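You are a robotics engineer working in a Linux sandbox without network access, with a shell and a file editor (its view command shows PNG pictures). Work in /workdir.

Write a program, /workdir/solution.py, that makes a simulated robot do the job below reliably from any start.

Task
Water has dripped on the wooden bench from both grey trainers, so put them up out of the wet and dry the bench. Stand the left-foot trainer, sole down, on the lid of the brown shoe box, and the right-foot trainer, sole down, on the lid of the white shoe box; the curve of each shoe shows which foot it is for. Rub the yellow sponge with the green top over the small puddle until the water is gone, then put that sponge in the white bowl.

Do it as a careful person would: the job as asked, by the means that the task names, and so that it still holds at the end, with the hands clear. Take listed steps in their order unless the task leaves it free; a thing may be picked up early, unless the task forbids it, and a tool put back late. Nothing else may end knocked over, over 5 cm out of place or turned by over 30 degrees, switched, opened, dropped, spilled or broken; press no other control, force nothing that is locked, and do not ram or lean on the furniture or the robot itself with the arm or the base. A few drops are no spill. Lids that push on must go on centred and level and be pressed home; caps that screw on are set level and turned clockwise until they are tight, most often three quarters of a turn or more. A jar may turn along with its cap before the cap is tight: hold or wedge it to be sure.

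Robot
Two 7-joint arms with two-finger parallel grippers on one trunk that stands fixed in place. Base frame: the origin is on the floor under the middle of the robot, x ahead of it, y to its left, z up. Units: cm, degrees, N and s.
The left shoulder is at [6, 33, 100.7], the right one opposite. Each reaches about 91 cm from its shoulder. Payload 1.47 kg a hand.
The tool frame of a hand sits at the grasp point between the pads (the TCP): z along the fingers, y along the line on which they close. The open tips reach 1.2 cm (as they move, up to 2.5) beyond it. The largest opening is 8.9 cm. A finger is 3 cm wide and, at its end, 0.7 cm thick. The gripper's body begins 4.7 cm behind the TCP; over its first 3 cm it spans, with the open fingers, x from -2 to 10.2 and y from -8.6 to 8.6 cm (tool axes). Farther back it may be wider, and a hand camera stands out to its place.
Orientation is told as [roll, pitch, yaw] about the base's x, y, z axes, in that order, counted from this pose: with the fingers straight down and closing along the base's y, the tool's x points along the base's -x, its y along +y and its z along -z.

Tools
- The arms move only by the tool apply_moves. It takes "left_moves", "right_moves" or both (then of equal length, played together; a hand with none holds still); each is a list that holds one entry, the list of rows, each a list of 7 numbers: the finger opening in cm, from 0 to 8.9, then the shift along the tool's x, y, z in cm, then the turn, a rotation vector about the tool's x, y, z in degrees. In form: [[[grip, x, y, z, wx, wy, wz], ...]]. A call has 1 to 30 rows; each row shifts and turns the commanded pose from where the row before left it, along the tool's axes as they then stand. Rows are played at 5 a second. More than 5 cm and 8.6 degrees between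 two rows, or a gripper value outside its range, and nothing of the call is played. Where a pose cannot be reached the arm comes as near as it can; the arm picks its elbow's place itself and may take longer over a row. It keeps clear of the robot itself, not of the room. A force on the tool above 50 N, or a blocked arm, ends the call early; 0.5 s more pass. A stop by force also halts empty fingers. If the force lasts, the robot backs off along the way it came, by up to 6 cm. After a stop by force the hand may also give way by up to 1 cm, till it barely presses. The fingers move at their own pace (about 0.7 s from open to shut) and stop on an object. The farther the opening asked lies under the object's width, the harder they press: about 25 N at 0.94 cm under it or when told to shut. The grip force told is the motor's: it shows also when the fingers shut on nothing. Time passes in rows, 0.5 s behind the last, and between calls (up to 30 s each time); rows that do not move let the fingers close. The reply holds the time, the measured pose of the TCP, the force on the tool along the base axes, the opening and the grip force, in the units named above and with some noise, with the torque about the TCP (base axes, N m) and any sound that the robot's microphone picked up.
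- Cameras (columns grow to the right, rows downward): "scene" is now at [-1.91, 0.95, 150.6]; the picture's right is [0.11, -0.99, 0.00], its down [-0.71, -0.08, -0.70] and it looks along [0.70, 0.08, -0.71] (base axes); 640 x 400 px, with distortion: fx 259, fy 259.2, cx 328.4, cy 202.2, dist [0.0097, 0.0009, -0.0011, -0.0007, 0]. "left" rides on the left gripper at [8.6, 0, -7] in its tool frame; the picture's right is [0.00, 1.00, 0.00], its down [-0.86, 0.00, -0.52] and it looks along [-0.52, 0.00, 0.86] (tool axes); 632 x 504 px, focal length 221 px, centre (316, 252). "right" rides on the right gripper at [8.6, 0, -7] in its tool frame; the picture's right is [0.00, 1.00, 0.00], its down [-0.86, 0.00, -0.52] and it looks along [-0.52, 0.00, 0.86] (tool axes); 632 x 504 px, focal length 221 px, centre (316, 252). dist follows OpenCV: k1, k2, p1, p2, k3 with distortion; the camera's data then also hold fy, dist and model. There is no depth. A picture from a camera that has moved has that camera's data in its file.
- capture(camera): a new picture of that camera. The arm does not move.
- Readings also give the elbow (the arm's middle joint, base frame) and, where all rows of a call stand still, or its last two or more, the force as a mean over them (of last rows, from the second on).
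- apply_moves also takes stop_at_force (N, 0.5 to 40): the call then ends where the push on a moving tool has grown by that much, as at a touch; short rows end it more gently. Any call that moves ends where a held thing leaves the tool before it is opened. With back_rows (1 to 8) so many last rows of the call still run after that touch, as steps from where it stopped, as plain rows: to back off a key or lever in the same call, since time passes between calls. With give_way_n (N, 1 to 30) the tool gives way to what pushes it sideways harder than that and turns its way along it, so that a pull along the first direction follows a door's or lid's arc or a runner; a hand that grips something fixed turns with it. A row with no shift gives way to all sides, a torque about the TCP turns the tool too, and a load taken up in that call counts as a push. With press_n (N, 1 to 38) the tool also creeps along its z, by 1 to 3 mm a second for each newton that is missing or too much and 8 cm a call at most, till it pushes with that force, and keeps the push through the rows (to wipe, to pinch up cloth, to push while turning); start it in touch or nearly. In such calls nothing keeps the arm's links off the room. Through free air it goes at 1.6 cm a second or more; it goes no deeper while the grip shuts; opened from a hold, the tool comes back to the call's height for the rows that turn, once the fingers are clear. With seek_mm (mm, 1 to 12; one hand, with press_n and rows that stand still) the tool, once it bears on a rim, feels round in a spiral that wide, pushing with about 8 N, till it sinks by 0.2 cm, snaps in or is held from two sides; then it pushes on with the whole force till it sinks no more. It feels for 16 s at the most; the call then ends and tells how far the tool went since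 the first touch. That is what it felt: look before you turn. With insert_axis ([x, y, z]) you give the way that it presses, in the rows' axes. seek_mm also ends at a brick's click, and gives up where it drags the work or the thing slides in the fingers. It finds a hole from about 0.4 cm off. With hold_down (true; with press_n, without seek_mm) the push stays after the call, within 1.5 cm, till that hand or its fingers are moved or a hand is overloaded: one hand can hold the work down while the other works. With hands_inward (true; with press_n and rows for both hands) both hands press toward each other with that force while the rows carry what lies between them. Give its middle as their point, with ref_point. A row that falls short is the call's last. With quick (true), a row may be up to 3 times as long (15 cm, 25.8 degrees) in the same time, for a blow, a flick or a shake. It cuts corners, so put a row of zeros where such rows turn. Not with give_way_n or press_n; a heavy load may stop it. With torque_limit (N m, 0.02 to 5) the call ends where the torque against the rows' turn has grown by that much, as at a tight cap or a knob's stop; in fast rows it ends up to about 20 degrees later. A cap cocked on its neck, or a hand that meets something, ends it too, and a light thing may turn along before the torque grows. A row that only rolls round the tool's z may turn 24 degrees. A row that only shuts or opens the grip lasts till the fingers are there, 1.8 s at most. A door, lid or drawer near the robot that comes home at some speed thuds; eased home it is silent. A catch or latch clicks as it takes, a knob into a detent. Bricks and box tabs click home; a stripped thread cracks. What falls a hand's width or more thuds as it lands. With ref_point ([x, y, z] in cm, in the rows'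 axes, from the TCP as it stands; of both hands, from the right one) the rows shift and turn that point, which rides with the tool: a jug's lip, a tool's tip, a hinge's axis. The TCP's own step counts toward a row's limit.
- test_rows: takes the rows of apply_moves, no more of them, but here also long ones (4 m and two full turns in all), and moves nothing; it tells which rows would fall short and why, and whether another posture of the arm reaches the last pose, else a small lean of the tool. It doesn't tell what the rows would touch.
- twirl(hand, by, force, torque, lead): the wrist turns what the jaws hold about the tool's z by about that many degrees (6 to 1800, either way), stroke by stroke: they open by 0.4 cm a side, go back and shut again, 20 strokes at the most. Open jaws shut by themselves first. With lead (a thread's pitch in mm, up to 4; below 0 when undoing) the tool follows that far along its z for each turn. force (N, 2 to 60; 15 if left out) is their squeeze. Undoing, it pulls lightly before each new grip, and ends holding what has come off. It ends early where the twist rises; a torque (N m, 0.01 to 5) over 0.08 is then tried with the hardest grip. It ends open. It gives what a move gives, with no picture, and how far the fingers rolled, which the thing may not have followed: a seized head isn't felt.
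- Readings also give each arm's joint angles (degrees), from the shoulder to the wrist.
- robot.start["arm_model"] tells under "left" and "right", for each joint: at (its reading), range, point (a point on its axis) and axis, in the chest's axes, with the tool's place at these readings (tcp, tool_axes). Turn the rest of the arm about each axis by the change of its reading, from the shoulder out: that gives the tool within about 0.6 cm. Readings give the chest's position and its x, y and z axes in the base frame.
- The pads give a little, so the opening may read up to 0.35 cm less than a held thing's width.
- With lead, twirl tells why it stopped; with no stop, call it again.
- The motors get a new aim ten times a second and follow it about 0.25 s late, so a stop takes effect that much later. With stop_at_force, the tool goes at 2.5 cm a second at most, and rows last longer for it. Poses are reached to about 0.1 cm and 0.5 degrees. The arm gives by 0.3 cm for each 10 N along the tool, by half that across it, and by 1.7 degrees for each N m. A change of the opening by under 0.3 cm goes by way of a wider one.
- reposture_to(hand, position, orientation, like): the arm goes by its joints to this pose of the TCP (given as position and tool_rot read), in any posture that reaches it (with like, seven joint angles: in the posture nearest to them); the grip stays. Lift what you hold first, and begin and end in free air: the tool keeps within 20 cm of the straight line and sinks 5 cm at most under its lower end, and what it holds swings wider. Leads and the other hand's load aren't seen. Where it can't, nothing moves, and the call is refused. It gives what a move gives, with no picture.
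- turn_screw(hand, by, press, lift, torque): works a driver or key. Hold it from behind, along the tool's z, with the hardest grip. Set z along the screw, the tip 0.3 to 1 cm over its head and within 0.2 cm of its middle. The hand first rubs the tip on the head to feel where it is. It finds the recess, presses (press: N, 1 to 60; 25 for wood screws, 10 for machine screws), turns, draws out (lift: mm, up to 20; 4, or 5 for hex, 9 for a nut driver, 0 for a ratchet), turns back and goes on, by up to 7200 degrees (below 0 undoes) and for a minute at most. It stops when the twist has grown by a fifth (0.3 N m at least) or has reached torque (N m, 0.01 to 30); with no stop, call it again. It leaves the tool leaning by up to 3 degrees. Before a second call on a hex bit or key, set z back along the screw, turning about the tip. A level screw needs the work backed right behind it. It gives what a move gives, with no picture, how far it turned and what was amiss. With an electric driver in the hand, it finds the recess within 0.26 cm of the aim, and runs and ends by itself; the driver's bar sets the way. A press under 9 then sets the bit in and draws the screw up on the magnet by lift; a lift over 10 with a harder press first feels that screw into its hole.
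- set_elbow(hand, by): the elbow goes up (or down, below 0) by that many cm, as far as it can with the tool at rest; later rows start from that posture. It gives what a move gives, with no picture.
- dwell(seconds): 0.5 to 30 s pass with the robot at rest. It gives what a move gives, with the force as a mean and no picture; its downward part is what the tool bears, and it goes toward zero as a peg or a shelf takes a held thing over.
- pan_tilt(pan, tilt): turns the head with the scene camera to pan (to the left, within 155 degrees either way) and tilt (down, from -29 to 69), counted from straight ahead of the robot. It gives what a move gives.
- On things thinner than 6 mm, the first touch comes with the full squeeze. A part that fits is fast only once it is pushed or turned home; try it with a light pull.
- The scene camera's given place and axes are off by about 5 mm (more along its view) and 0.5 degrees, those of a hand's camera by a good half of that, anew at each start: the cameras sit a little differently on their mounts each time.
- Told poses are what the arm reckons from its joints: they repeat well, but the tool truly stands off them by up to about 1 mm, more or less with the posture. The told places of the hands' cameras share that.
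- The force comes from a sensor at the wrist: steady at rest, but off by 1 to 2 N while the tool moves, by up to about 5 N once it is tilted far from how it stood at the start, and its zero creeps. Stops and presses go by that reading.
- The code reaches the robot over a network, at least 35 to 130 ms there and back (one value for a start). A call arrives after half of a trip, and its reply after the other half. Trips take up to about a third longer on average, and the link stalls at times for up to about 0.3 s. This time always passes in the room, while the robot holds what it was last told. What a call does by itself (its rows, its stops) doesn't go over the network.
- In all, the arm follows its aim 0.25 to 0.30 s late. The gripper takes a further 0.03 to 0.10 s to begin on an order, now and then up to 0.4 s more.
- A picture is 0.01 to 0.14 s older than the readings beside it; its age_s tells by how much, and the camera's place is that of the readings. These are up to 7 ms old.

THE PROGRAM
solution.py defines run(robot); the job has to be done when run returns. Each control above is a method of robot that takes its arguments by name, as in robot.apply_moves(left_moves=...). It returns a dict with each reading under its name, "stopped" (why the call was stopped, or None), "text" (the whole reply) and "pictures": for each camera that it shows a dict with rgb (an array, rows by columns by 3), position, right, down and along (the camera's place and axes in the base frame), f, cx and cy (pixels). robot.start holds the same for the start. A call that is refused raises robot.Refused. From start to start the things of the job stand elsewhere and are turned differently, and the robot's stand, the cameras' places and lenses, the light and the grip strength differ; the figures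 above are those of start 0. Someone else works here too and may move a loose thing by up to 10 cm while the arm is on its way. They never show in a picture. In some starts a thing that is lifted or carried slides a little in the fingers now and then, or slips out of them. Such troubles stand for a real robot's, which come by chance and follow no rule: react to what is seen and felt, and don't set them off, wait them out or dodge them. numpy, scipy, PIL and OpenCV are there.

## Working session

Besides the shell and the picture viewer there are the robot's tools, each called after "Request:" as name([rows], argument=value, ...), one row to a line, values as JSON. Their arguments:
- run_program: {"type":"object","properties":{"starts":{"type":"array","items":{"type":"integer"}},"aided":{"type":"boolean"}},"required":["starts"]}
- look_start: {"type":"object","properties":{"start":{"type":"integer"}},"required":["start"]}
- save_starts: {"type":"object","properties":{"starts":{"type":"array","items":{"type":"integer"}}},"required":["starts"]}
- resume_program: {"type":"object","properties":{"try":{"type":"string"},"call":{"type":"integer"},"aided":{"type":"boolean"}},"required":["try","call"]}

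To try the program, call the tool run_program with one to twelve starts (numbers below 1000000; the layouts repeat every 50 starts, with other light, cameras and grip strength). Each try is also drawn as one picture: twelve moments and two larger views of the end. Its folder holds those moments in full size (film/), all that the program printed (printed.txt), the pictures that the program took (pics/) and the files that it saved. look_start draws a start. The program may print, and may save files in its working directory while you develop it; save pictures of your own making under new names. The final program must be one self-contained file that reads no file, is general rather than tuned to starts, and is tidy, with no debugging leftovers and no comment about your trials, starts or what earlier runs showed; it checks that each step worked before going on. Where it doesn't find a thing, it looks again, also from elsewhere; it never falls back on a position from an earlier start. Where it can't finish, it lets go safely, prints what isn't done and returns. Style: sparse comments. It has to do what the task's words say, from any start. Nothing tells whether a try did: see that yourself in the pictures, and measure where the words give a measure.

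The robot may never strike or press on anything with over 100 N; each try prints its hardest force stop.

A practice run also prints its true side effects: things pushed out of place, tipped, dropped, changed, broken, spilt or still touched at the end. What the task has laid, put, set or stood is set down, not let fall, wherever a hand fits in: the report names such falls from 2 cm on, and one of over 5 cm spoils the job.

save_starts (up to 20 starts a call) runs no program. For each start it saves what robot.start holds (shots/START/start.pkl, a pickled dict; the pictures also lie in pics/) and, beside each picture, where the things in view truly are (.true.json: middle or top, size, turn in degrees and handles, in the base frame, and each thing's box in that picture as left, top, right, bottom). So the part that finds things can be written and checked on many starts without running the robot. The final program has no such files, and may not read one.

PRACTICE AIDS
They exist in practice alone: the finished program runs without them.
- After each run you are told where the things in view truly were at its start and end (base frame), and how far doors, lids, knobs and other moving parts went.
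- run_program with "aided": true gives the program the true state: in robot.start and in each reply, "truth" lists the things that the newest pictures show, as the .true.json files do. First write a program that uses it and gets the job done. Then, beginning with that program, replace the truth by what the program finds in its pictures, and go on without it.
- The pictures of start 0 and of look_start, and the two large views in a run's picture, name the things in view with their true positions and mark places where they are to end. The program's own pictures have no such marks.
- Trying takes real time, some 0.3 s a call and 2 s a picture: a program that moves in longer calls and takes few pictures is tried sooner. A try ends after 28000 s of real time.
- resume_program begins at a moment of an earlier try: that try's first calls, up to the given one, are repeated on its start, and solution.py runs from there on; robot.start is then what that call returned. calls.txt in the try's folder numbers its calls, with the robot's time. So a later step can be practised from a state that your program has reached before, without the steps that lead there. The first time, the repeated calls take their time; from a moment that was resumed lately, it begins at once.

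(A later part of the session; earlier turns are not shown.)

```bash
cd /workdir && wc -l src/*.py && cat mk.sh sub.py lg.sh && cat src/a_geom.py src/b_see.py
```

```text
  281 src/a_geom.py
  288 src/b_see.py
  227 src/c_arm.py
  149 src/d_plan.py
  358 src/e_job.py
 1303 total
cd /workdir; cat src/[a-e]_*.py > dev.py
if [ "$1" = final ]; then cp dev.py solution.py; else cat dev.py devlog.py > solution.py; fi
python3 -c "import solution"
def sub(f,*pairs):
    f='/workdir/src/'+{'a':'a_geom','b':'b_see','c':'c_arm','d':'d_plan','e':'e_job'}[f]+'.py'
    s=open(f).read()
    for a,b in pairs:
        assert s.count(a)==1,(s.count(a),a)
        s=s.replace(a,b)
    open(f,'w').write(s)
def between(f,a,b,new):
    f='/workdir/src/'+{'a':'a_geom','b':'b_see','c':'c_arm','d':'d_plan','e':'e_job'}[f]+'.py'
    s=open(f).read(); i=s.index(a); j=s.index(b,i) if b else len(s)
    open(f,'w').write(s[:i]+new+s[j:])
sed -E 's/ ?(left|right) joints allow.*//; s/apply_moves //; s/stopped in row ([0-9]+) \((left|right) hand\): the force on the tool changed.*/TOUCH\1/; s/, /,/g; s/^ +/ /' runs/$1/log.txt | grep -vE 'find.* d0\.[0-3]$'
"""Stand each trainer on its shoe box, wipe up the puddle and leave the sponge in the bowl.

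Lengths are in cm, angles in degrees, poses in the base frame.
"""
from copy import copy
from dataclasses import dataclass, replace
from functools import lru_cache, partial
from itertools import product

import cv2
import numpy as np
from scipy import ndimage
from scipy.spatial import cKDTree
from scipy.spatial.transform import Rotation

X, Y, Z = np.eye(3)
BENCH = 78.0
BOX_SIZE = (31.9, 19.9, 12.0)
LID = BENCH + BOX_SIZE[2]
BOWL_RADIUS, BOWL_HEIGHT = 9.4, 8.0
SPONGE_SIZES = ((9.6, 6.6, 3.2), (9.6, 3.2, 6.6))

# Cross-sections of a trainer from heel to toe:
# place, half width on the inner and on the outer side, sole, top, half width at the top.
TRAINER_SECTIONS = np.array([
    [-15.1, 1.1, 1.0, 0.6, 4.4, 0.5],
    [-14.0, 3.1, 3.0, 0.3, 7.2, 0.7],
    [-12.3, 4.3, 4.2, 0.1, 9.6, 1.5],
    [-10.0, 4.8, 4.8, 0.1, 8.4, 3.5],
    [-7.5, 5.0, 5.1, 0.2, 8.1, 3.8],
    [-5.0, 4.9, 5.3, 0.2, 8.8, 2.8],
    [-2.0, 5.1, 5.7, 0.2, 9.6, 1.8],
    [1.5, 5.6, 6.1, 0.2, 8.7, 2.3],
    [5.0, 6.3, 6.2, 0.2, 7.7, 2.2],
    [8.5, 6.0, 5.6, 0.7, 6.5, 2.0],
    [11.5, 5.1, 4.3, 1.4, 5.9, 1.5],
    [13.8, 3.7, 2.4, 2.2, 5.3, 1.1],
    [15.4, 1.4, 0.4, 3.0, 4.3, 0.3],
])
# Edge of the dark collar from heel to tongue: place, half width, height.
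TRAINER_COLLAR = np.array([
    [-12.8, 0.0, 9.3], [-12.4, 1.4, 9.3], [-11.7, 2.8, 8.7], [-10.1, 3.7, 7.9],
    [-8.3, 4.0, 7.6], [-6.5, 3.7, 7.9], [-4.9, 2.9, 8.5], [-3.4, 1.4, 9.3],
])


class Trouble(Exception):
    """A step did not work."""


# ---------------------------------------------------------------- geometry

def unit(v):
    return v / (np.linalg.norm(v, axis=-1, keepdims=True) + 1e-12)


def turn(axis, angle):
    return Rotation.from_rotvec(np.radians(angle) * np.asarray(axis, float)).as_matrix()


def turn_between(a, b):
    return Rotation.from_matrix(a.T @ b).as_rotvec(degrees=True)


def wrap(angle, period=360.0):
    return (angle + period / 2) % period - period / 2


def bearing(v):
    return np.degrees(np.arctan2(v[1], v[0]))


def ramp(value, zero, one):
    return np.clip((value - zero) / (one - zero), 0, 1)


@dataclass(frozen=True, eq=False)
class Pose:
    p: np.ndarray
    R: np.ndarray

    def __matmul__(self, other):
        return Pose(self.p + self.R @ other.p, self.R @ other.R)

    def __add__(self, shift):
        return Pose(self.p + shift, self.R)

    def __sub__(self, shift):
        return Pose(self.p - shift, self.R)

    def inverse(self):
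        return Pose(-self.p @ self.R, self.R.T)

    def world(self, points):
        return np.asarray(points) @ self.R.T + self.p

    def local(self, points):
        return (np.asarray(points) - self.p) @ self.R

    def near(self, other, distance, angle):
        return (np.linalg.norm(self.p - other.p) < distance
                and np.linalg.norm(turn_between(self.R, other.R)) < angle)

    @property
    def heading(self):
        return bearing(self.R[:, 0])

    @property
    def tilt(self):
        return np.degrees(np.arccos(np.clip(self.R[2, 2], -1, 1)))


def standing(x, y, z, heading=0.0):
    return Pose(np.array([x, y, z], float), turn(Z, heading))


FINGERS_DOWN = np.diag([1.0, -1.0, -1.0])


def hand_pose(p, heading=0.0, pitch=0.0, roll=0.0):
    """The hand's camera is on the side of heading, and pitch lifts the fingers that way."""
    R = turn(Z, heading) @ turn(X, roll) @ turn(Y, -pitch) @ FINGERS_DOWN
    return Pose(np.array(p, float), R)


# ---------------------------------------------------------------- shapes

def frustum(first, second, spacing=1.5):
    """Points on the solid between two rectangles, each (x0, x1, y0, y1, z)."""
    first, second = np.array(first, float), np.array(second, float)
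    spans = first[1] - first[0], first[3] - first[2], second[4] - first[4]
    steps = [np.linspace(0, 1, int(abs(span) / spacing) + 2) for span in spans]
    u, v, w = np.array([s for s in product(*steps) if 0 in s or 1 in s]).T
    x0, x1, y0, y1, z = (first + np.outer(w, second - first)).T
    return np.column_stack([x0 + u * (x1 - x0), y0 + v * (y1 - y0), z])


def slab(length, width, bottom, top, spacing=1.5):
    outline = (-length / 2, length / 2, -width / 2, width / 2)
    return frustum((*outline, bottom), (*outline, top), spacing)


def outside(*excess):
    """Signed distance from a block, given the excess over each of its bounds."""
    excess = np.stack(excess)
    return np.linalg.norm(np.maximum(excess, 0), axis=0) + np.minimum(excess.max(axis=0), 0)


class Block:
    """Like all shapes, it has its origin under its middle and x along its length.

    outlines lists (convex pieces, the colours that fill their outline in a picture).
    """

    def __init__(self, size, colours, pieces=None):
        self.size = size
        self.pieces = pieces or [slab(size[0], size[1], 0, size[2])]
        self.outlines = [(self.pieces, colours)]
        self.levels = (0.1 * size[2], 0.9 * size[2])

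    def gap(self, points):
        x, y, z = points.T
        return outside(abs(x) - self.size[0] / 2, abs(y) - self.size[1] / 2, z - self.size[2])


class Bowl:
    size = (2 * BOWL_RADIUS, 2 * BOWL_RADIUS, BOWL_HEIGHT)
    levels = (BOWL_HEIGHT,)

    def __init__(self):
        rim = np.array([turn(Z, a) @ [BOWL_RADIUS, 0, BOWL_HEIGHT] for a in range(0, 360, 6)])
        self.rim = rim
        self.pieces = [np.vstack([rim, rim * [0.82, 0.82, 0.45], rim * [0.45, 0.45, 0]])]
        self.outlines = [([rim], ("pale", "white"))]

    @staticmethod
    def gap(points):
        r, z = np.hypot(points[:, 0], points[:, 1]), points[:, 2]
        hollow = 7.6 - np.hypot(np.maximum(r - 1.6, 0), z - 8.6)
        below_rim = np.maximum(hollow, r - BOWL_RADIUS)
        return np.where(z < BOWL_HEIGHT, below_rim, np.hypot(r - BOWL_RADIUS, z - BOWL_HEIGHT))


class Trainer:
    size = (30.4, 11.9, 11.6)
    levels = (0.5, 5.0)

    def __init__(self, foot):
        self.outer = 1 if foot == "left" else -1
        rise = np.array([0, 0.1, 0.3, 0.5, 0.7, 0.87, 1])
        bulge = np.array([0.9, 1, 0.96, 0.85, 0.66, 0.38, 0])
        rings = []
        for x, inner_half, outer_half, sole, top, top_half in TRAINER_SECTIONS:
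            y = np.r_[top_half + (outer_half - top_half) * bulge,
                      -top_half - (inner_half - top_half) * bulge]
            z = np.tile(sole + (top - sole) * rise, 2)
            rings.append(np.column_stack([np.full(len(y), x), self.outer * y, z]))
        self.pieces = [np.vstack([a, (a + b) / 2, b]) for a, b in zip(rings, rings[1:])]
        self.pieces.append(frustum((-14.2, -13, -0.7, 0.7, 7.5), (-15.2, -13.6, -0.7, 0.7, 11.5)))
        collar = np.vstack([TRAINER_COLLAR, TRAINER_COLLAR * [1, -1, 1]])
        self.outlines = [(self.pieces, ("neutral", "grey")), ([collar], ("dark",))]
        points = np.vstack(rings)
        self.sole = points[points[:, 2] < 0.25]

    @staticmethod
    def gap(points):
        x, y, z = points.T
        half = np.interp(x, TRAINER_SECTIONS[:, 0], TRAINER_SECTIONS[:, 1:3].max(axis=1))
        top = np.interp(x, [-13, -11, -1, 8, 15], [11.6, 9.4, 9.8, 6.8, 4.8])
        return outside(abs(x) - 15.4, abs(y) - half, z - top)


def shoe_box(*colours):
    length, width, height = BOX_SIZE
    body = slab(length - 0.8, width - 0.8, 0, height - 3.6, 3.0)
    return Block(BOX_SIZE, colours, [body, slab(length, width, height - 3.6, height, 3.0)])


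TRAINERS = {foot: Trainer(foot) for foot in ("left", "right")}
SHAPES = {
    "brown box": [shoe_box("brown")],
    "white box": [shoe_box("pale", "white", "neutral")],
    "bowl": [Bowl()],
    "sponge": [Block(size, ("sponge",)) for size in SPONGE_SIZES],
    "left trainer": [TRAINERS["left"]],
    "right trainer": [TRAINERS["right"]],
}


@dataclass(frozen=True, eq=False)
class Thing:
    shape: object
    pose: Pose
    score: float = 0.0
    seen: float = 0.0

    @property
    def middle(self):
        return self.pose.world([0, 0, self.shape.size[2] / 2])

    def pieces(self):
        return [self.pose.world(piece) for piece in self.shape.pieces]

    def points(self):
        return np.vstack(self.pieces())

    def gap(self, points):
        return self.shape.gap(self.pose.local(points))


def clearance(points, things, radius=0.0):
    return min((np.min(thing.gap(points) - radius) for thing in things), default=np.inf)


@lru_cache(maxsize=None)
def gripper_pieces(opening):
    """Convex parts of the gripper in the tool frame."""
    tip, knuckle_y, knuckle_z = (np.interp(opening, [0, 5.5, 8.9], values) for values in
                                 ([2.5, 2.2, 1.2], [5.1, 7.5, 8.7], [-4.3, -5.5, -7.0]))
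    pad = opening / 2
    finger = [
        frustum((-1.5, 1.5, pad, pad + 0.7, tip), (-1.5, 1.5, pad, pad + 0.7, tip - 1)),
        frustum((-1.5, 1.5, pad, pad + 1.4, tip - 1), (-1.5, 1.5, pad, pad + 1.4, tip - 4.3)),
        frustum((-1.3, 1.3, pad, pad + 1.8, tip - 4.3), (-1.3, 1.3, 0, knuckle_y, knuckle_z), 0.9),
        frustum((-0.7, 0.7, 4, knuckle_y, knuckle_z), (-0.7, 0.7, 4, 5.2, knuckle_z - 2.5)),
    ]
    body = [
        frustum((-2.3, 3.0, -5.2, 5.2, -4.7), (-3.8, 3.8, -4.7, 4.7, -15.5)),
        frustum((-5.6, -3.0, -2.5, 2.5, -8.6), (-5.6, -3.0, -2.5, 2.5, -12.2)),
    ]
    return finger + [piece * [1, -1, 1] for piece in finger] + body


HAND_CAMERA = frustum((8.0, 11.2, -1.4, 1.4, -6.7), (3.8, 8.0, -1.0, 1.0, -13.0))
BALL = unit(np.array([s for s in product((-1.0, 0.0, 1.0), repeat=3) if any(s)]))


def hand_points(pose, opening):
    return pose.world(np.vstack(gripper_pieces(opening) + [HAND_CAMERA]))


# ---------------------------------------------------------------- seeing

def colour_channels(rgb):
    """Log ratios: warmth (wood against grey), redness beyond that of wood, and lightness."""
    r, g, b = np.log(cv2.GaussianBlur(rgb.astype(np.float32), (0, 0), 0.8) + 6).transpose(2, 0, 1)
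    return np.dstack([r - b, r - g - 0.43 * (r - b), (r + g + b) / 3])


def colour_balance(rgb):
    """A camera's own tint, from what is grey in its picture, and its lightness of wood."""
    pixels = colour_channels(rgb).reshape(-1, 3)
    warmth = np.clip(100 * pixels[:, :1] + 100, 0, 255).astype(np.uint8)
    wood = cv2.threshold(warmth, 0, 1, cv2.THRESH_OTSU)[1].ravel() > 0
    return np.r_[np.median(pixels[~wood, :2], axis=0), np.median(pixels[wood, 2])]


class View:
    """One picture: its geometry, its colour maps, and what the robot hides in it."""

    def __init__(self, picture, balance):
        self.eye = np.array(picture["position"], float)
        self.axes = np.array([picture[key] for key in ("right", "down", "along")], float)
        self.lens = np.array([[picture["f"], 0, picture["cx"] - 0.5],
                              [0, picture.get("fy", picture["f"]), picture["cy"] - 0.5],
                              [0, 0, 1]], float)
        self.dist = np.array(picture.get("dist", np.zeros(5)), float)
        warm, red, light = (colour_channels(picture["rgb"]) - balance).transpose(2, 0, 1)
        self.size = warm.shape
        sponge = ramp(red, -0.06, -0.16)
        neutral = ramp(warm, 0.32, 0.12) * ramp(red, -0.2, -0.1)
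        tan = cv2.GaussianBlur(red, (0, 0), 1.0) + 0.015 * ramp(light, 0.0, -0.35)
        self.maps = {
            "warmth": warm,
            "light": light,
            "wood": ramp(warm, 0.3, 0.4) * (1 - sponge),
            "brown": ramp(tan, 0.024, 0.05) * ramp(warm, 0.1, 0.2),
            "neutral": neutral,
            "grey": neutral * ramp(light, 0.7, 0.3),
            "pale": neutral * ramp(light, 0.0, 0.35),
            "white": neutral * ramp(light, 0.3, 0.7),
            "dark": ramp(light, 0.2, -0.4),
            "sponge": sponge * ramp(light, -1.3, -1.0),
            "green": ramp(red, -0.15, -0.3) * ramp(warm, 0.35, 0.15),
            "yellow": sponge * ramp(warm, 0.3, 0.5),
        }
        self.hidden = np.zeros(self.size, np.uint8)

    def with_blockers(self, pieces):
        view = copy(self)
        view.hidden = cv2.dilate(self.mask(pieces), np.ones((9, 9), np.uint8))
        return view

    def project(self, points):
        q = (points - self.eye) @ self.axes.T
        x, y = (q[..., i] / np.maximum(q[..., 2], 0.1) for i in (0, 1))
        k1, k2, p1, p2, k3 = self.dist
        r2 = np.minimum(x * x + y * y, 4.0)
        gain = 1 + r2 * (k1 + r2 * (k2 + r2 * k3)) + 2 * np.clip(p1 * y + p2 * x, -0.1, 0.1)
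        bent = np.stack([x * gain + p2 * r2, y * gain + p1 * r2], axis=-1)
        return np.clip(bent * self.lens.diagonal()[:2] + self.lens[:2, 2], -8000, 8000)

    def rays(self, pixels):
        flat = cv2.undistortPoints(np.ascontiguousarray(pixels)[:, None], self.lens, self.dist)
        return unit(np.column_stack([flat[:, 0], np.ones(len(flat))]) @ self.axes)

    def mask(self, pieces):
        mask = np.zeros(self.size, np.uint8)
        for piece in pieces:
            ahead = piece[(piece - self.eye) @ self.axes[2] > 0.5]
            if len(ahead) > 2:
                hull = cv2.convexHull(np.round(16 * self.project(ahead)).astype(np.int32))
                cv2.fillConvexPoly(mask, hull, 1, shift=4)
        return mask

    def read(self, image, grid, beyond=0.0):
        """The values of an image at a 2-D array of points in the room."""
        return cv2.remap(image.astype(np.float32, copy=False),
                         self.project(grid).astype(np.float32), None, cv2.INTER_LINEAR,
                         borderValue=beyond)

    def hidden_from(self, thing, others):
        def distance(other):
            return np.linalg.norm(other.middle - self.eye)

        def in_front(other):
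            rise = other.pose.p[2] - thing.pose.p[2]
            return rise > 0 if abs(rise) > 8 else distance(other) < distance(thing)

        return self.hidden | self.mask([p for o in others if in_front(o) for p in o.pieces()])


def match_outline(view, pieces, colours, hidden, reach):
    """Compare the expected outline with the picture's edges within reach of it.

    Gives the visible outline points, their outward normals, the offsets of the edges
    (nan where there is none), the share of the outline in sight and how well it is filled.
    """
    mask = view.mask(pieces)
    contours = cv2.findContours(mask, cv2.RETR_EXTERNAL, cv2.CHAIN_APPROX_NONE)[0]
    inside = mask > hidden
    if inside.sum() < 20:
        return None
    contour = max(contours, key=len)[:, 0].astype(float)
    pixels, tangents = (ndimage.gaussian_filter1d(contour, sigma, 0, order, mode="wrap")
                        [::1 + len(contour) // 160] for sigma, order in ((1, 0), (3, 1)))
    cloud = np.vstack(pieces)
    nearest = cKDTree(view.project(cloud)).query(pixels)[1]
    depth = np.linalg.norm(cloud[nearest] - view.eye, axis=1)
    rays = view.rays(pixels)
    points = view.eye + rays * depth[:, None]
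    normals = unit(np.cross(rays, view.rays(pixels + tangents)))

    step = max(0.08, 0.6 * np.median(depth) / view.lens[0, 0])
    span, window = int(reach / step) + 1, max(4, int(0.4 * reach / step))
    offsets = (np.arange(-span - window, span + window) + 0.5) * step
    lines = points[:, None] + normals[:, None] * offsets[:, None]
    covered = view.read(hidden, lines, 1.0) > 0
    visible = ~covered[:, span:span + 2 * window].any(axis=1)
    if visible.sum() < 8:
        return None
    kernel = np.r_[np.linspace(0.5, 1.5, window), -np.linspace(1.5, 0.5, window)] / window
    profiles = np.where(covered, np.nan, [view.read(view.maps[c], lines) for c in colours])
    windows = np.lib.stride_tricks.sliding_window_view(profiles, 2 * window, axis=2)
    strength = np.nan_to_num(windows @ kernel).max(axis=0)
    places = np.arange(-span, span + 1) * step
    best = np.argmax(strength - 0.2 * (places / reach) ** 2, axis=1)
    found = np.where(strength[np.arange(len(best)), best] > 0.3, places[best], np.nan)
    fill = view.maps[colours[0]][inside].mean()
    return points[visible], normals[visible], found[visible], visible.mean(), fill


# Ways a thing may move, of the shifts along and the turns about its own x, y and z.
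FLAT, PINCHED, FREE = [0, 1, 5], [0, 1, 2, 4, 5], [0, 1, 2, 3, 4, 5]


def fit(thing, views, others=(), reaches=(3.0, 2.0, 1.3, 0.9, 0.9), freedom=FLAT):
    """Move the thing until its outlines lie on those in the views, and score the result."""
    hidden = [view.hidden_from(thing, others) for view in views]
    for reach in reaches:
        slopes, offsets, scores, seen = [], [], [], []
        for view, cover in zip(views, hidden):
            grain = 0.25 + np.linalg.norm(thing.middle - view.eye) / 150
            for index, (pieces, colours) in enumerate(thing.shape.outlines):
                match = match_outline(view, [thing.pose.world(p) for p in pieces], colours,
                                      cover, max(reach, 2 * grain))
                if match:
                    points, normals, found, share, fill = match
                    good = np.isfinite(found)
                    normals = normals @ thing.pose.R
                    lever = np.cross((points - thing.middle) @ thing.pose.R, normals) / 10
                    slopes.append(np.hstack([normals, lever])[good] / grain)
                    offsets.append(found[good] / grain)
                    agreement = np.sum(1 / (1 + offsets[-1] ** 2)) / len(found)
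                    scores.append(agreement * ramp(fill, 0.3, 0.75))
                    seen.append(share * (index == 0))
        if sum(map(len, offsets)) < 10:
            return replace(thing, score=0.0, seen=max(seen, default=0.0))
        slope, offset = np.vstack(slopes)[:, freedom], np.concatenate(offsets)
        step = np.zeros(6)
        for scale in (2 * reach, reach, 0.7 * reach):
            weighted = slope.T / (1 + ((offset - slope @ step[freedom]) / scale) ** 2)
            step[freedom] = np.linalg.solve(weighted @ slope + 2 * np.eye(len(freedom)),
                                            weighted @ offset)
        spin = Rotation.from_rotvec(step[3:] / 10).as_matrix()
        middle = thing.pose.local(thing.middle)
        pose = thing.pose @ Pose(middle + step[:3] - spin @ middle, spin)
        thing = Thing(thing.shape, pose, np.prod(scores) ** (1 / len(scores)), max(seen))
    return thing


def plane(xs, ys, z):
    return np.stack(np.broadcast_arrays(xs[:, None], ys[None, :], z), axis=-1)


def guesses(shape, view, level, around, count):
    """Poses where the shape's footprint best matches its colour, projected onto a level."""
    cell = 0.5 if shape.size[0] < 12 else 1.0
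    xs, ys = np.arange(0, 125, cell), np.arange(-100, 100, cell)
    if around is None:
        wood = view.read(view.maps["wood"], plane(xs, ys, BENCH)).cumsum(axis=1) * cell
        allowed = (wood > 3) & (wood < wood[:, -1:] - 3)
    else:
        allowed = np.hypot(xs[:, None] - around[0], ys - around[1]) < 16
    colour = np.where(view.hidden, 0.4, view.maps[shape.outlines[0][1][0]])
    filled = np.min([view.read(colour, plane(xs, ys, level + h), 0.4) for h in shape.levels], axis=0)
    half = int((np.hypot(*shape.size[:2]) / 2) / cell) + 4
    headings = np.arange(0, 180, 15)
    answers = []
    for heading in headings:
        corners = standing(0, 0, 0, heading).world(np.vstack(shape.pieces))[:, 1::-1]
        inner = np.zeros((2 * half + 1,) * 2, np.float32)
        hull = cv2.convexHull(np.round(corners / cell + half).astype(np.int32))
        cv2.fillConvexPoly(inner, hull, 1)
        ring = cv2.dilate(inner, np.ones((7, 7))) - inner
        answers.append(cv2.filter2D(filled, -1, inner / inner.sum() - ring / ring.sum()))
    best, which = np.max(answers, axis=0) * allowed, np.argmax(answers, axis=0)
    peaks = np.argwhere((best == ndimage.maximum_filter(best, half)) & (best > 0.2))
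    peaks = sorted(map(tuple, peaks), key=lambda peak: -best[peak])[:count]
    return [standing(xs[i], ys[j], level, headings[which[i, j]]) for i, j in peaks]


def cover_of(things, view):
    mask = view.mask([piece for thing in things for piece in thing.pieces()])
    return view.hidden | cv2.dilate(mask, np.ones((5, 5), np.uint8))


def plausible(name, thing, view, others, expected=False):
    """Whether the thing rests on something, is clear of the others and has its colours."""
    if thing.pose.p[2] > LID - 1:
        if clearance(thing.pose.p[None] - 2 * Z, others) > -1:
            return False
    elif thing.pose.p[2] < BENCH + 1:
        rim = thing.pose.world(slab(*np.add(thing.shape.size[:2], 5), 0, 0, 1.0))[None]
        bare = view.read(cover_of([thing, *others], view), rim, 1.0) == 0
        if bare.sum() > 12 and view.read(view.maps["wood"], rim)[bare].mean() < 0.45:
            return False
    if name == "sponge":
        inside = view.mask(thing.pieces()) > view.hidden
        green, yellow = (view.maps[colour][inside].sum() for colour in ("green", "yellow"))
        if green + yellow <= 0.5 * inside.sum() or (not expected and green < 0.05 * yellow):
            return False
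    level_with = [other for other in others if abs(other.pose.p[2] - thing.pose.p[2]) < 8]
    return clearance(thing.middle[None], level_with) > 0


def search(name, view, others, level=BENCH, around=None):
    """All that looks like the named thing on a level, round a point or anywhere on the bench."""
    found = []
    for shape in SHAPES[name]:
        trainer = isinstance(shape, Trainer)
        for pose in guesses(shape, view, level, around, 4 if around is None else 2):
            for flip in (0, 180) if trainer else (0,):
                thing = Thing(shape, pose @ standing(0, 0, 0, flip))
                thing = fit(thing, [view], others, (3.5, 2.5))
                if thing.score > 0.15:
                    found.append(fit(thing, [view], others, (2.0, 1.3, 0.9, 0.9)))
    return found


def holds_sponge(bowl, view):
    inside = view.mask([bowl.pose.world(bowl.shape.rim * [0.8, 0.8, 1])])
    return view.maps["sponge"][inside > view.hidden].sum() > 0.08 * inside.sum()


def leftness(trainer, view, others):
    """How much closer, in cm, a left foot's curve lies to the outline than a right foot's."""
    misfits = []
    for shape in TRAINERS.values():
        thing = fit(Thing(shape, trainer.pose), [view], others)
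        if thing.score < 0.5 or thing.seen < 0.7:
            return 0.0
        offsets = match_outline(view, thing.pieces(), shape.outlines[0][1],
                                view.hidden_from(thing, others), 1.0)[2]
        misfits.append(np.nanmean(np.minimum(abs(offsets - np.nanmedian(offsets)), 0.4)))
    return misfits[1] - misfits[0]


BENCH_GRID = plane(np.arange(10, 100, 0.5), np.arange(-70, 70, 0.5), BENCH)
WET = 0.1


def wetness(view, things):
    """How much greyer than the wood around it each bench point looks; nan where hidden."""
    warmth = np.clip(200 * view.read(view.maps["warmth"], BENCH_GRID) + 40, 0, 255)
    contrast = cv2.medianBlur(warmth.astype(np.uint8), 35) - cv2.GaussianBlur(warmth, (0, 0), 0.6)
    hidden = view.read(cover_of(things, view), BENCH_GRID, 1.0) > 0
    return np.where(ndimage.binary_dilation(hidden, iterations=2), np.nan, contrast / 200)


def find_puddle(view, things):
    """The points of the clearest grey film that the wood shows through and surrounds."""
    wet = wetness(view, things)
    warmth, light = (view.read(view.maps[name], BENCH_GRID) for name in ("warmth", "light"))
    labels, count = ndimage.label(ndimage.binary_opening(wet > WET, iterations=2))
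    patches = []
    for patch in (labels == label for label in range(1, count + 1)):
        distance = ndimage.distance_transform_cdt(~patch)
        shore = (distance > 2) & (distance < 8) & np.isfinite(wet)
        if 40 < patch.sum() < 700 and shore.sum() > 60:
            shade = np.median(light[shore]) - np.percentile(light[patch], 20)
            shows_wood = np.percentile(warmth[patch], 70) > 0.15
            if shows_wood and np.mean(warmth[shore] > 0.25) > 0.95 and -0.12 < shade < 0.25:
                patches.append(patch)
    if not patches:
        return None
    return BENCH_GRID[max(patches, key=lambda patch: np.sum(np.minimum(wet[patch], 0.2) - WET))]
```

```bash
cd /workdir && cat src/c_arm.py src/d_plan.py
```

```text
# ---------------------------------------------------------------- the robot

WIDE_OPEN = 8.9
UPPER_ARM, FOREARM = 29.8, 35.1
HAND_LENGTH, WRIST_OFFSET = 24.7, 7.6
ROWS_PER_CALL = 30
TRAVEL_HEIGHT = LID + 17


def lean_and_heading(pose):
    """Split a hand's turn into a heading and a lean, a rotation vector in that heading's axes."""
    up = -pose.R[:, 2]
    lean = unit(np.cross(Z, up)) * np.arccos(np.clip(up[2], -1, 1))
    heading = bearing(Rotation.from_rotvec(-lean).apply(pose.R[:, 0]))
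    return lean @ turn(Z, heading), heading


class Arm:
    """One arm. load is the thing that it holds, placed in the tool frame."""

    def __init__(self, rig, name):
        self.rig, self.name = rig, name
        self.side = 1 if name == "left" else -1
        self.shoulder = np.array([6.0, 33.0 * self.side, 100.7])
        self.parking = hand_pose((29, 56 * self.side, 120), 75 * self.side)
        self.opening = WIDE_OPEN
        self.load = None

    def reading(self, key):
        return np.array(self.rig.readings[f"{self.name}_{key}"], float)

    @property
    def pose(self):
        R = Rotation.from_euler("xyz", self.reading("tool_rot"), degrees=True).as_matrix()
        return Pose(self.reading("position"), R @ np.diag([-1.0, 1.0, -1.0]))

    @property
    def holding(self):
        return self.reading("opening") > 0.2 and self.reading("finger_force") > 1.5

    def azimuth(self, point):
        return bearing(point - self.shoulder)

    def twist(self, pose):
        """How far the last joint is from the middle of its range."""
        return wrap(lean_and_heading(pose)[1] - self.azimuth(pose.world(-HAND_LENGTH * Z)))

    def wrist(self, pose):
        """The wrist's place and the forearm's direction, with the elbow high."""
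        root, fingers = pose.world(-HAND_LENGTH * Z), pose.R[:, 2]
        forearm = root - self.shoulder
        for _ in range(3):
            wrist = root - WRIST_OFFSET * unit(forearm - (forearm @ fingers) * fingers)
            span = np.linalg.norm(wrist - self.shoulder)
            line = (wrist - self.shoulder) / span
            cosine = (span ** 2 + FOREARM ** 2 - UPPER_ARM ** 2) / (2 * span * FOREARM)
            dip = np.arccos(min(cosine, 1)) + np.radians(12.7)
            forearm = line * np.cos(dip) - unit(Z - line[2] * line) * np.sin(dip)
        return wrist, forearm

    def spare(self, pose):
        """The reach that is left at a pose; below 0 where the arm cannot take it."""
        span = np.linalg.norm(self.wrist(pose)[0] - self.shoulder)
        return min(UPPER_ARM + FOREARM - span, span - 15, (165 - abs(self.twist(pose))) / 5)

    def raised(self, pose):
        """The pose lifted over all that is on the boxes, and drawn in as far as its reach asks."""
        pose = pose + max(TRAVEL_HEIGHT - pose.p[2], 0) * Z
        line = self.wrist(pose)[0] - self.shoulder
        excess = max(np.linalg.norm(line) - UPPER_ARM - FOREARM + 2, 0)
        return pose - 1.2 * excess * unit(line * [1, 1, 0])

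    def leaned(self, pose):
        """The pose with the wrist leaned toward the shoulder as far as its reach asks."""
        for _ in range(10):
            line = self.wrist(pose)[0] - self.shoulder
            if np.linalg.norm(line) > UPPER_ARM + FOREARM - 1:
                pose = Pose(pose.p, turn(unit(np.cross(pose.R[:, 2], line)), 2) @ pose.R)
        return pose

    def room(self, pose, opening, things):
        """The least gap between the things and the hand, wrist or forearm at a pose."""
        wrist, forearm = self.wrist(pose)
        outward = self.side * unit(np.cross(forearm, pose.R[:, 2]))
        centres = np.vstack([
            pose.world(np.outer([-17, -21, -25, -28], Z)),
            wrist + np.outer(np.arange(1, -32, -3), forearm),
            wrist + np.outer([1, -2, -5, -8], forearm) + 4.6 * outward,
        ])
        return min(clearance(hand_points(pose, opening), things), clearance(centres, things, 4.8))

    def finger_pieces(self):
        return list(map(self.pose.world, gripper_pieces(round(float(self.reading("opening")), 1))))

    def load_pieces(self):
        return list(map(self.pose.world, self.load.pieces())) if self.load else []

    def limb_pieces(self):
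        pose = self.pose
        joints = [self.shoulder + 7 * BALL, self.reading("elbow") + 5 * Z + 8 * BALL,
                  self.wrist(pose)[0] + 8 * BALL, pose.world(-28 * Z) + 6 * BALL,
                  pose.world(-15 * Z) + 5 * BALL]
        return [np.vstack(pair) for pair in zip(joints, joints[1:])] + [pose.world(HAND_CAMERA)]

    def rows(self, start, goal, pace):
        """An eased straight move on which the hand turns the way that its last joint allows."""
        (lean, heading), (goal_lean, goal_heading) = map(lean_and_heading, (start, goal))
        untwist = self.twist(goal) - self.twist(start)
        sweep = untwist + wrap(goal_heading - heading - untwist)
        angle = abs(sweep) + np.degrees(np.linalg.norm(goal_lean - lean))
        count = int(max(np.linalg.norm(goal.p - start.p) / pace, angle / 8.4))
        shares = np.r_[0.5, np.ones(count), 0.5] / (count + 1)
        rows, last = [], start
        for t in np.cumsum(shares):
            R = Rotation.from_rotvec(lean + t * (goal_lean - lean)).as_matrix()
            pose = Pose(start.p + t * (goal.p - start.p),
                        turn(Z, heading + t * sweep) @ R @ FINGERS_DOWN)
            rows.append(np.r_[self.opening, last.local(pose.p), turn_between(last.R, pose.R)].tolist())
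            last = pose
        return rows

    def still(self):
        return [self.opening, 0, 0, 0, 0, 0, 0]

    def move(self, *goals, pace=4.5, **options):
        """Go through the goals, and tell whether a touch ended the move."""
        rows = [row for start, goal in zip((self.pose, *goals), goals)
                for row in self.rows(start, goal, pace)]
        touched = self.rig.play({self: rows}, **options)
        if not touched and "press_n" not in options and not self.pose.near(goals[-1], 1.5, 6):
            raise Trouble(f"the {self.name} arm falls short")
        return touched

    def feel(self, goal, force):
        return self.move(goal, pace=0.5, stop_at_force=force)

    def raise_elbow(self):
        if self.reading("elbow")[2] < self.shoulder[2] + 22:
            self.rig.call("set_elbow", hand=self.name, by=25)

    def set_opening(self, opening):
        self.opening = float(opening)
        self.rig.play({self: [self.still()]})

    def take(self, thing, opening):
        self.set_opening(opening)
        if not self.holding:
            raise Trouble("the fingers shut on nothing")
        self.load = replace(thing, pose=self.pose.inverse() @ thing.pose)

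    def let_go(self, opening):
        self.load = None
        self.set_opening(opening)

    def look(self):
        return self.rig.look(self.name)


class Rig:
    """The robot with its latest readings."""

    def __init__(self, robot):
        self.robot = robot
        self.readings = dict(robot.start)
        self.balance = {camera: colour_balance(picture["rgb"])
                        for camera, picture in robot.start["pictures"].items()}
        self.arms = [Arm(self, "left"), Arm(self, "right")]
        self.head_offset = np.zeros(3)

    def call(self, control, **arguments):
        try:
            reply = getattr(self.robot, control)(**arguments)
        except self.robot.Refused as refusal:
            raise Trouble(f"{control} is refused: {refusal}") from None
        self.readings.update(reply)
        return reply

    def play(self, moves, **options):
        length = max(map(len, moves.values()))
        moves = {f"{arm.name}_moves": rows + [arm.still()] * (length - len(rows))
                 for arm, rows in moves.items()}
        for first in range(0, length, ROWS_PER_CALL):
            part = {key: [rows[first:first + ROWS_PER_CALL]] for key, rows in moves.items()}
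            stopped = self.call("apply_moves", **part, **options)["stopped"]
            for arm in self.arms:
                if arm.load and (not arm.holding or "left the tool" in (stopped or "")):
                    arm.load = None
                    raise Trouble(f"the {arm.name} hand has lost its hold")
            if stopped and "as much as was asked" in stopped:
                return True
            if stopped:
                raise Trouble(stopped)
        return False

    def park(self, but=None):
        """Lift the empty hands clear and take them out of the head camera's way."""
        moves = {}
        for arm in self.arms:
            pose = arm.pose
            if arm is not but and not arm.load and not pose.near(arm.parking, 2, 8):
                raised = arm.raised(pose)
                moves[arm] = arm.rows(pose, raised, 3.5)
                arm.opening = WIDE_OPEN
                moves[arm] += arm.rows(raised, arm.parking, 4.5)
        if moves:
            self.play(moves)

    def view(self, camera, picture):
        blockers = []
        for arm in self.arms:
            blockers += arm.finger_pieces() + arm.load_pieces()
            if arm.name != camera:
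                blockers += arm.limb_pieces()
        view = View(picture, self.balance[camera]).with_blockers(blockers)
        if camera == "scene":
            view.eye += self.head_offset
        return view

    def look(self, camera):
        return self.view(camera, self.call("capture", camera=camera)["pictures"][camera])

    def overview(self, pan=0.0):
        if not np.allclose(self.readings["head pan, tilt"], (pan, 48), atol=1):
            self.call("pan_tilt", pan=pan, tilt=48)
        return self.look("scene")


# ---------------------------------------------------------------- planning

HOVER = 15 * Z
COLLAR_OPENING, COLLAR_DEPTH = 5.0, 7.5
DRAG_OPENING = 2.0
SPONGE_SLACK, SPONGE_SQUEEZE = 1.6, 0.7
# Slant of the hand, and how far behind its middle the sponge is held.
SPONGE_HOLDS = ((0, 0), (10, 0.4), (22, 0.8), (33, 1.2), (33, 2.8), (43, 3.0))


def shortfall(value, wanted):
    return max(wanted - value, 0.0)


def cheapest(options, complaint):
    """The option with the least cost, which is its first entry."""
    best = min(options, key=lambda option: option[0], default=None)
    if best is None:
        raise Trouble(complaint)
    return best


def lid_places(arm, load, box):
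    """Ways to stand a held trainer on a box: (cost, hand pose).

    For a far box the trainer is turned and drawn in a little, and lands on its near edge.
    """
    near = np.sign(box.pose.local(arm.shoulder)[1])
    for flip, skew, inward in product((0, 180), (0, -8, 8, -15, 15, -21, 21), (0, 1, 2, 3)):
        stance = standing(0, near * inward, BOX_SIZE[2], flip + skew)
        margin = BOX_SIZE[1] / 2 - abs(stance.world(load.shape.sole)[:, 1]).max()
        toe_outward = (box.pose @ stance).R[1, 0] * arm.side > 0
        edge = 5.0 * np.sign(stance.R[1, 1]) * near * Y
        for lean in (0, 6, 12):
            R = turn(X, -lean * np.sign(edge[1]))
            hand = box.pose @ stance @ Pose(edge - R @ edge, R) @ load.pose.inverse()
            spare = arm.spare(hand + 2.5 * Z)
            if spare > -0.3:
                yield (abs(skew) / 10 + inward / 2 + lean / 4 + toe_outward
                       + 2 * shortfall(margin, 1.2) + 3 * shortfall(spare, 1.2)), hand


def collar_grips(arms, trainer, things):
    """Ways to pinch a side of the collar: (cost, arm, hand pose).

    The fingers slant toward the toe, which keeps it from drooping.
    """
    for arm, wall, (pitch, along) in product(arms, (1, -1), ((30, -6.7), (15, -7.0))):
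        hand = trainer.pose @ hand_pose((along, 3.9 * wall, 6.55), 0, pitch, 10 * wall)
        spare = min(map(arm.spare, (hand, hand + HOVER, hand - COLLAR_DEPTH * hand.R[:, 2])))
        room = arm.room(hand, COLLAR_OPENING, things)
        if spare > 0 and room > 0.3:
            yield (shortfall(spare, 8) / 2 + 3 * shortfall(room, 2.5) + (30 - pitch) / 3
                   + shortfall(arm.side * hand.p[1], 0) / 4), arm, hand


def sponge_grips(arms, sponge, things):
    """Ways to take the sponge across its width: (cost, arm, hand pose)."""
    _, width, height = sponge.shape.size
    for arm, flip, (pitch, back) in product(arms, (0, 180), SPONGE_HOLDS):
        rise = max(height - 2.8, 0.85) + 2.7 * np.cos(np.radians(pitch - 34))
        hand = sponge.pose @ standing(0, 0, 0, flip) @ hand_pose((-back, 0, rise), 0, pitch)
        spare = min(arm.spare(hand), arm.spare(hand + HOVER))
        room = arm.room(hand, width + SPONGE_SLACK, things) if spare > 0.5 else 0
        if room > 1.0:
            yield (abs(pitch - 30) / 30 + shortfall(1.2, back) / 2 + abs(arm.twist(hand)) / 90
                   + shortfall(room, 3) + shortfall(spare, 4) / 2), arm, hand


def drags(arms, sponge, things):
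    """Ways to draw the sponge into the open by the fingertips: (cost, arm, hand pose, shift)."""
    length, width, height = sponge.shape.size
    for heading, distance in product((0, -25, 25, -50, 50), (4, 7, 10, 14, 19)):
        back = turn(Z, heading) @ X
        shifts = np.outer(np.linspace(0, -distance, 4), back)
        gaps = [clearance(sponge.points() + shift, things) for shift in shifts]
        end = replace(sponge, pose=sponge.pose + shifts[-1])
        grips = [grip[0] for grip in sponge_grips(arms, end, things)]
        if not grips or min(gaps) < min(gaps[0] - 0.1, 1.0):
            continue
        radius = 1 / np.max(abs(back @ sponge.pose.R)[:2] * 2 / [length, width])
        spot = sponge.pose.p + 0.42 * radius * back + height * Z
        for arm, pitch in product(arms, (20, 32)):
            hand = hand_pose(spot, heading, pitch) @ Pose(np.array([1.5, 0, -2.5]), np.eye(3))
            room = min(arm.room(hand + shift, DRAG_OPENING, things) for shift in shifts)
            if room > 0.5 and min(arm.spare(hand + HOVER), arm.spare(hand + shifts[-1])) > 0.5:
                yield (min(grips) + distance / 8 + abs(heading) / 50 + pitch / 40
                       + 2 * shortfall(room, 2.5)), arm, hand, shifts[-1]


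def bowl_places(arm, load, bowl, things):
    """Ways to lower the held sponge till it touches the bowl: (cost, hand pose, depth)."""
    opening = load.shape.size[1] + SPONGE_SLACK / 2
    sponge, fingers = load.points(), hand_points(standing(0, 0, 0), opening)
    for swing, pitch, short in product((0, -12, 12), (8, 18, 26, 32, 38, 45), (0, 0.9, 1.8, 2.7)):
        heading = arm.azimuth(bowl.pose.p) + swing
        R = hand_pose(bowl.pose.p, heading, pitch).R
        hand = Pose(bowl.pose.p + turn(Z, heading) @ [-short, 0, 2.6] - R @ load.middle, R)
        while (gap := bowl.gap(hand.world(sponge)).min()) < -0.05:
            hand = hand - gap * Z
        drop = 0.0
        while drop < 2 and bowl.gap(hand.world(fingers)).min() < 0.2:
            hand, drop = hand + 0.25 * Z, drop + 0.25
        depth = BENCH + BOWL_HEIGHT - hand.world(sponge)[:, 2].min()
        spare = min(arm.spare(hand), arm.spare(over_rim(hand, depth)))
        room = arm.room(hand, opening, things) if spare > 0 else 0
        tilt, height = (hand @ load.pose).tilt, hand.world(load.middle)[2] - BENCH
        if room > 0.5 and drop < 2 and tilt < 28:
            yield (tilt / 20 + abs(swing) / 25 + 1.5 * shortfall(3.6, height) + drop
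                   + 2 * shortfall(spare, 1.2) + shortfall(room, 2.5) ** 2), hand, depth


def over_rim(hand, depth):
    return hand + (depth + 2.5) * (Z - 0.2 * turn(Z, hand.heading) @ X)


def bench_places(arm, load, point, things):
    """Ways to hold the sponge flat on the bench at a point: (cost, hand pose)."""
    grip = load.pose.inverse()
    for swing in (0, -20, 20, -40, 40, -60, 60):
        hand = standing(*point[:2], BENCH, arm.azimuth(point) + swing - grip.heading) @ grip
        spare, room = arm.spare(hand), arm.room(hand, load.shape.size[1], things)
        if spare > 0 and room > 0.5:
            yield abs(swing) / 40 + shortfall(spare, 10) + shortfall(room, 8), hand


def lookouts(arm, hand, things):
    """Ways to look past the held sponge at the place that it wipes: (cost, hand pose)."""
    for side, angle in product((1, -1), (100, 120, 140)):
        pose = hand + turn(Z, hand.heading + side * angle) @ [16, 0, 13]
        room = min(arm.room(pose, arm.opening, things),
                   clearance(pose.world(arm.load.points()), things))
        if arm.spare(pose) > 0 and room > 1:
            yield (2 * (side != arm.side) + angle / 40 + shortfall(room, 8)
                   + shortfall(arm.spare(pose), 6)), pose


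def strokes(hand, water):
    """Shifts that take the fingers over all the water, lane by lane and back again."""
    frame = standing(*hand.world(2 * Z), hand.heading)
    spots = frame.local(water)
    low, high = spots.min(axis=0), spots.max(axis=0)
    count = int((high[0] - low[0]) / 3.5) + 1
    lanes = low[0] + (np.arange(count) + 0.5) * (high[0] - low[0]) / count
    ends = (low[1] - 1.5, high[1] + 1.5)
    path = [(x, y, 0) for index, x in enumerate(lanes) for y in ends[::(-1) ** index]]
    return np.array(path + path[-2::-1]) @ frame.R.T
```

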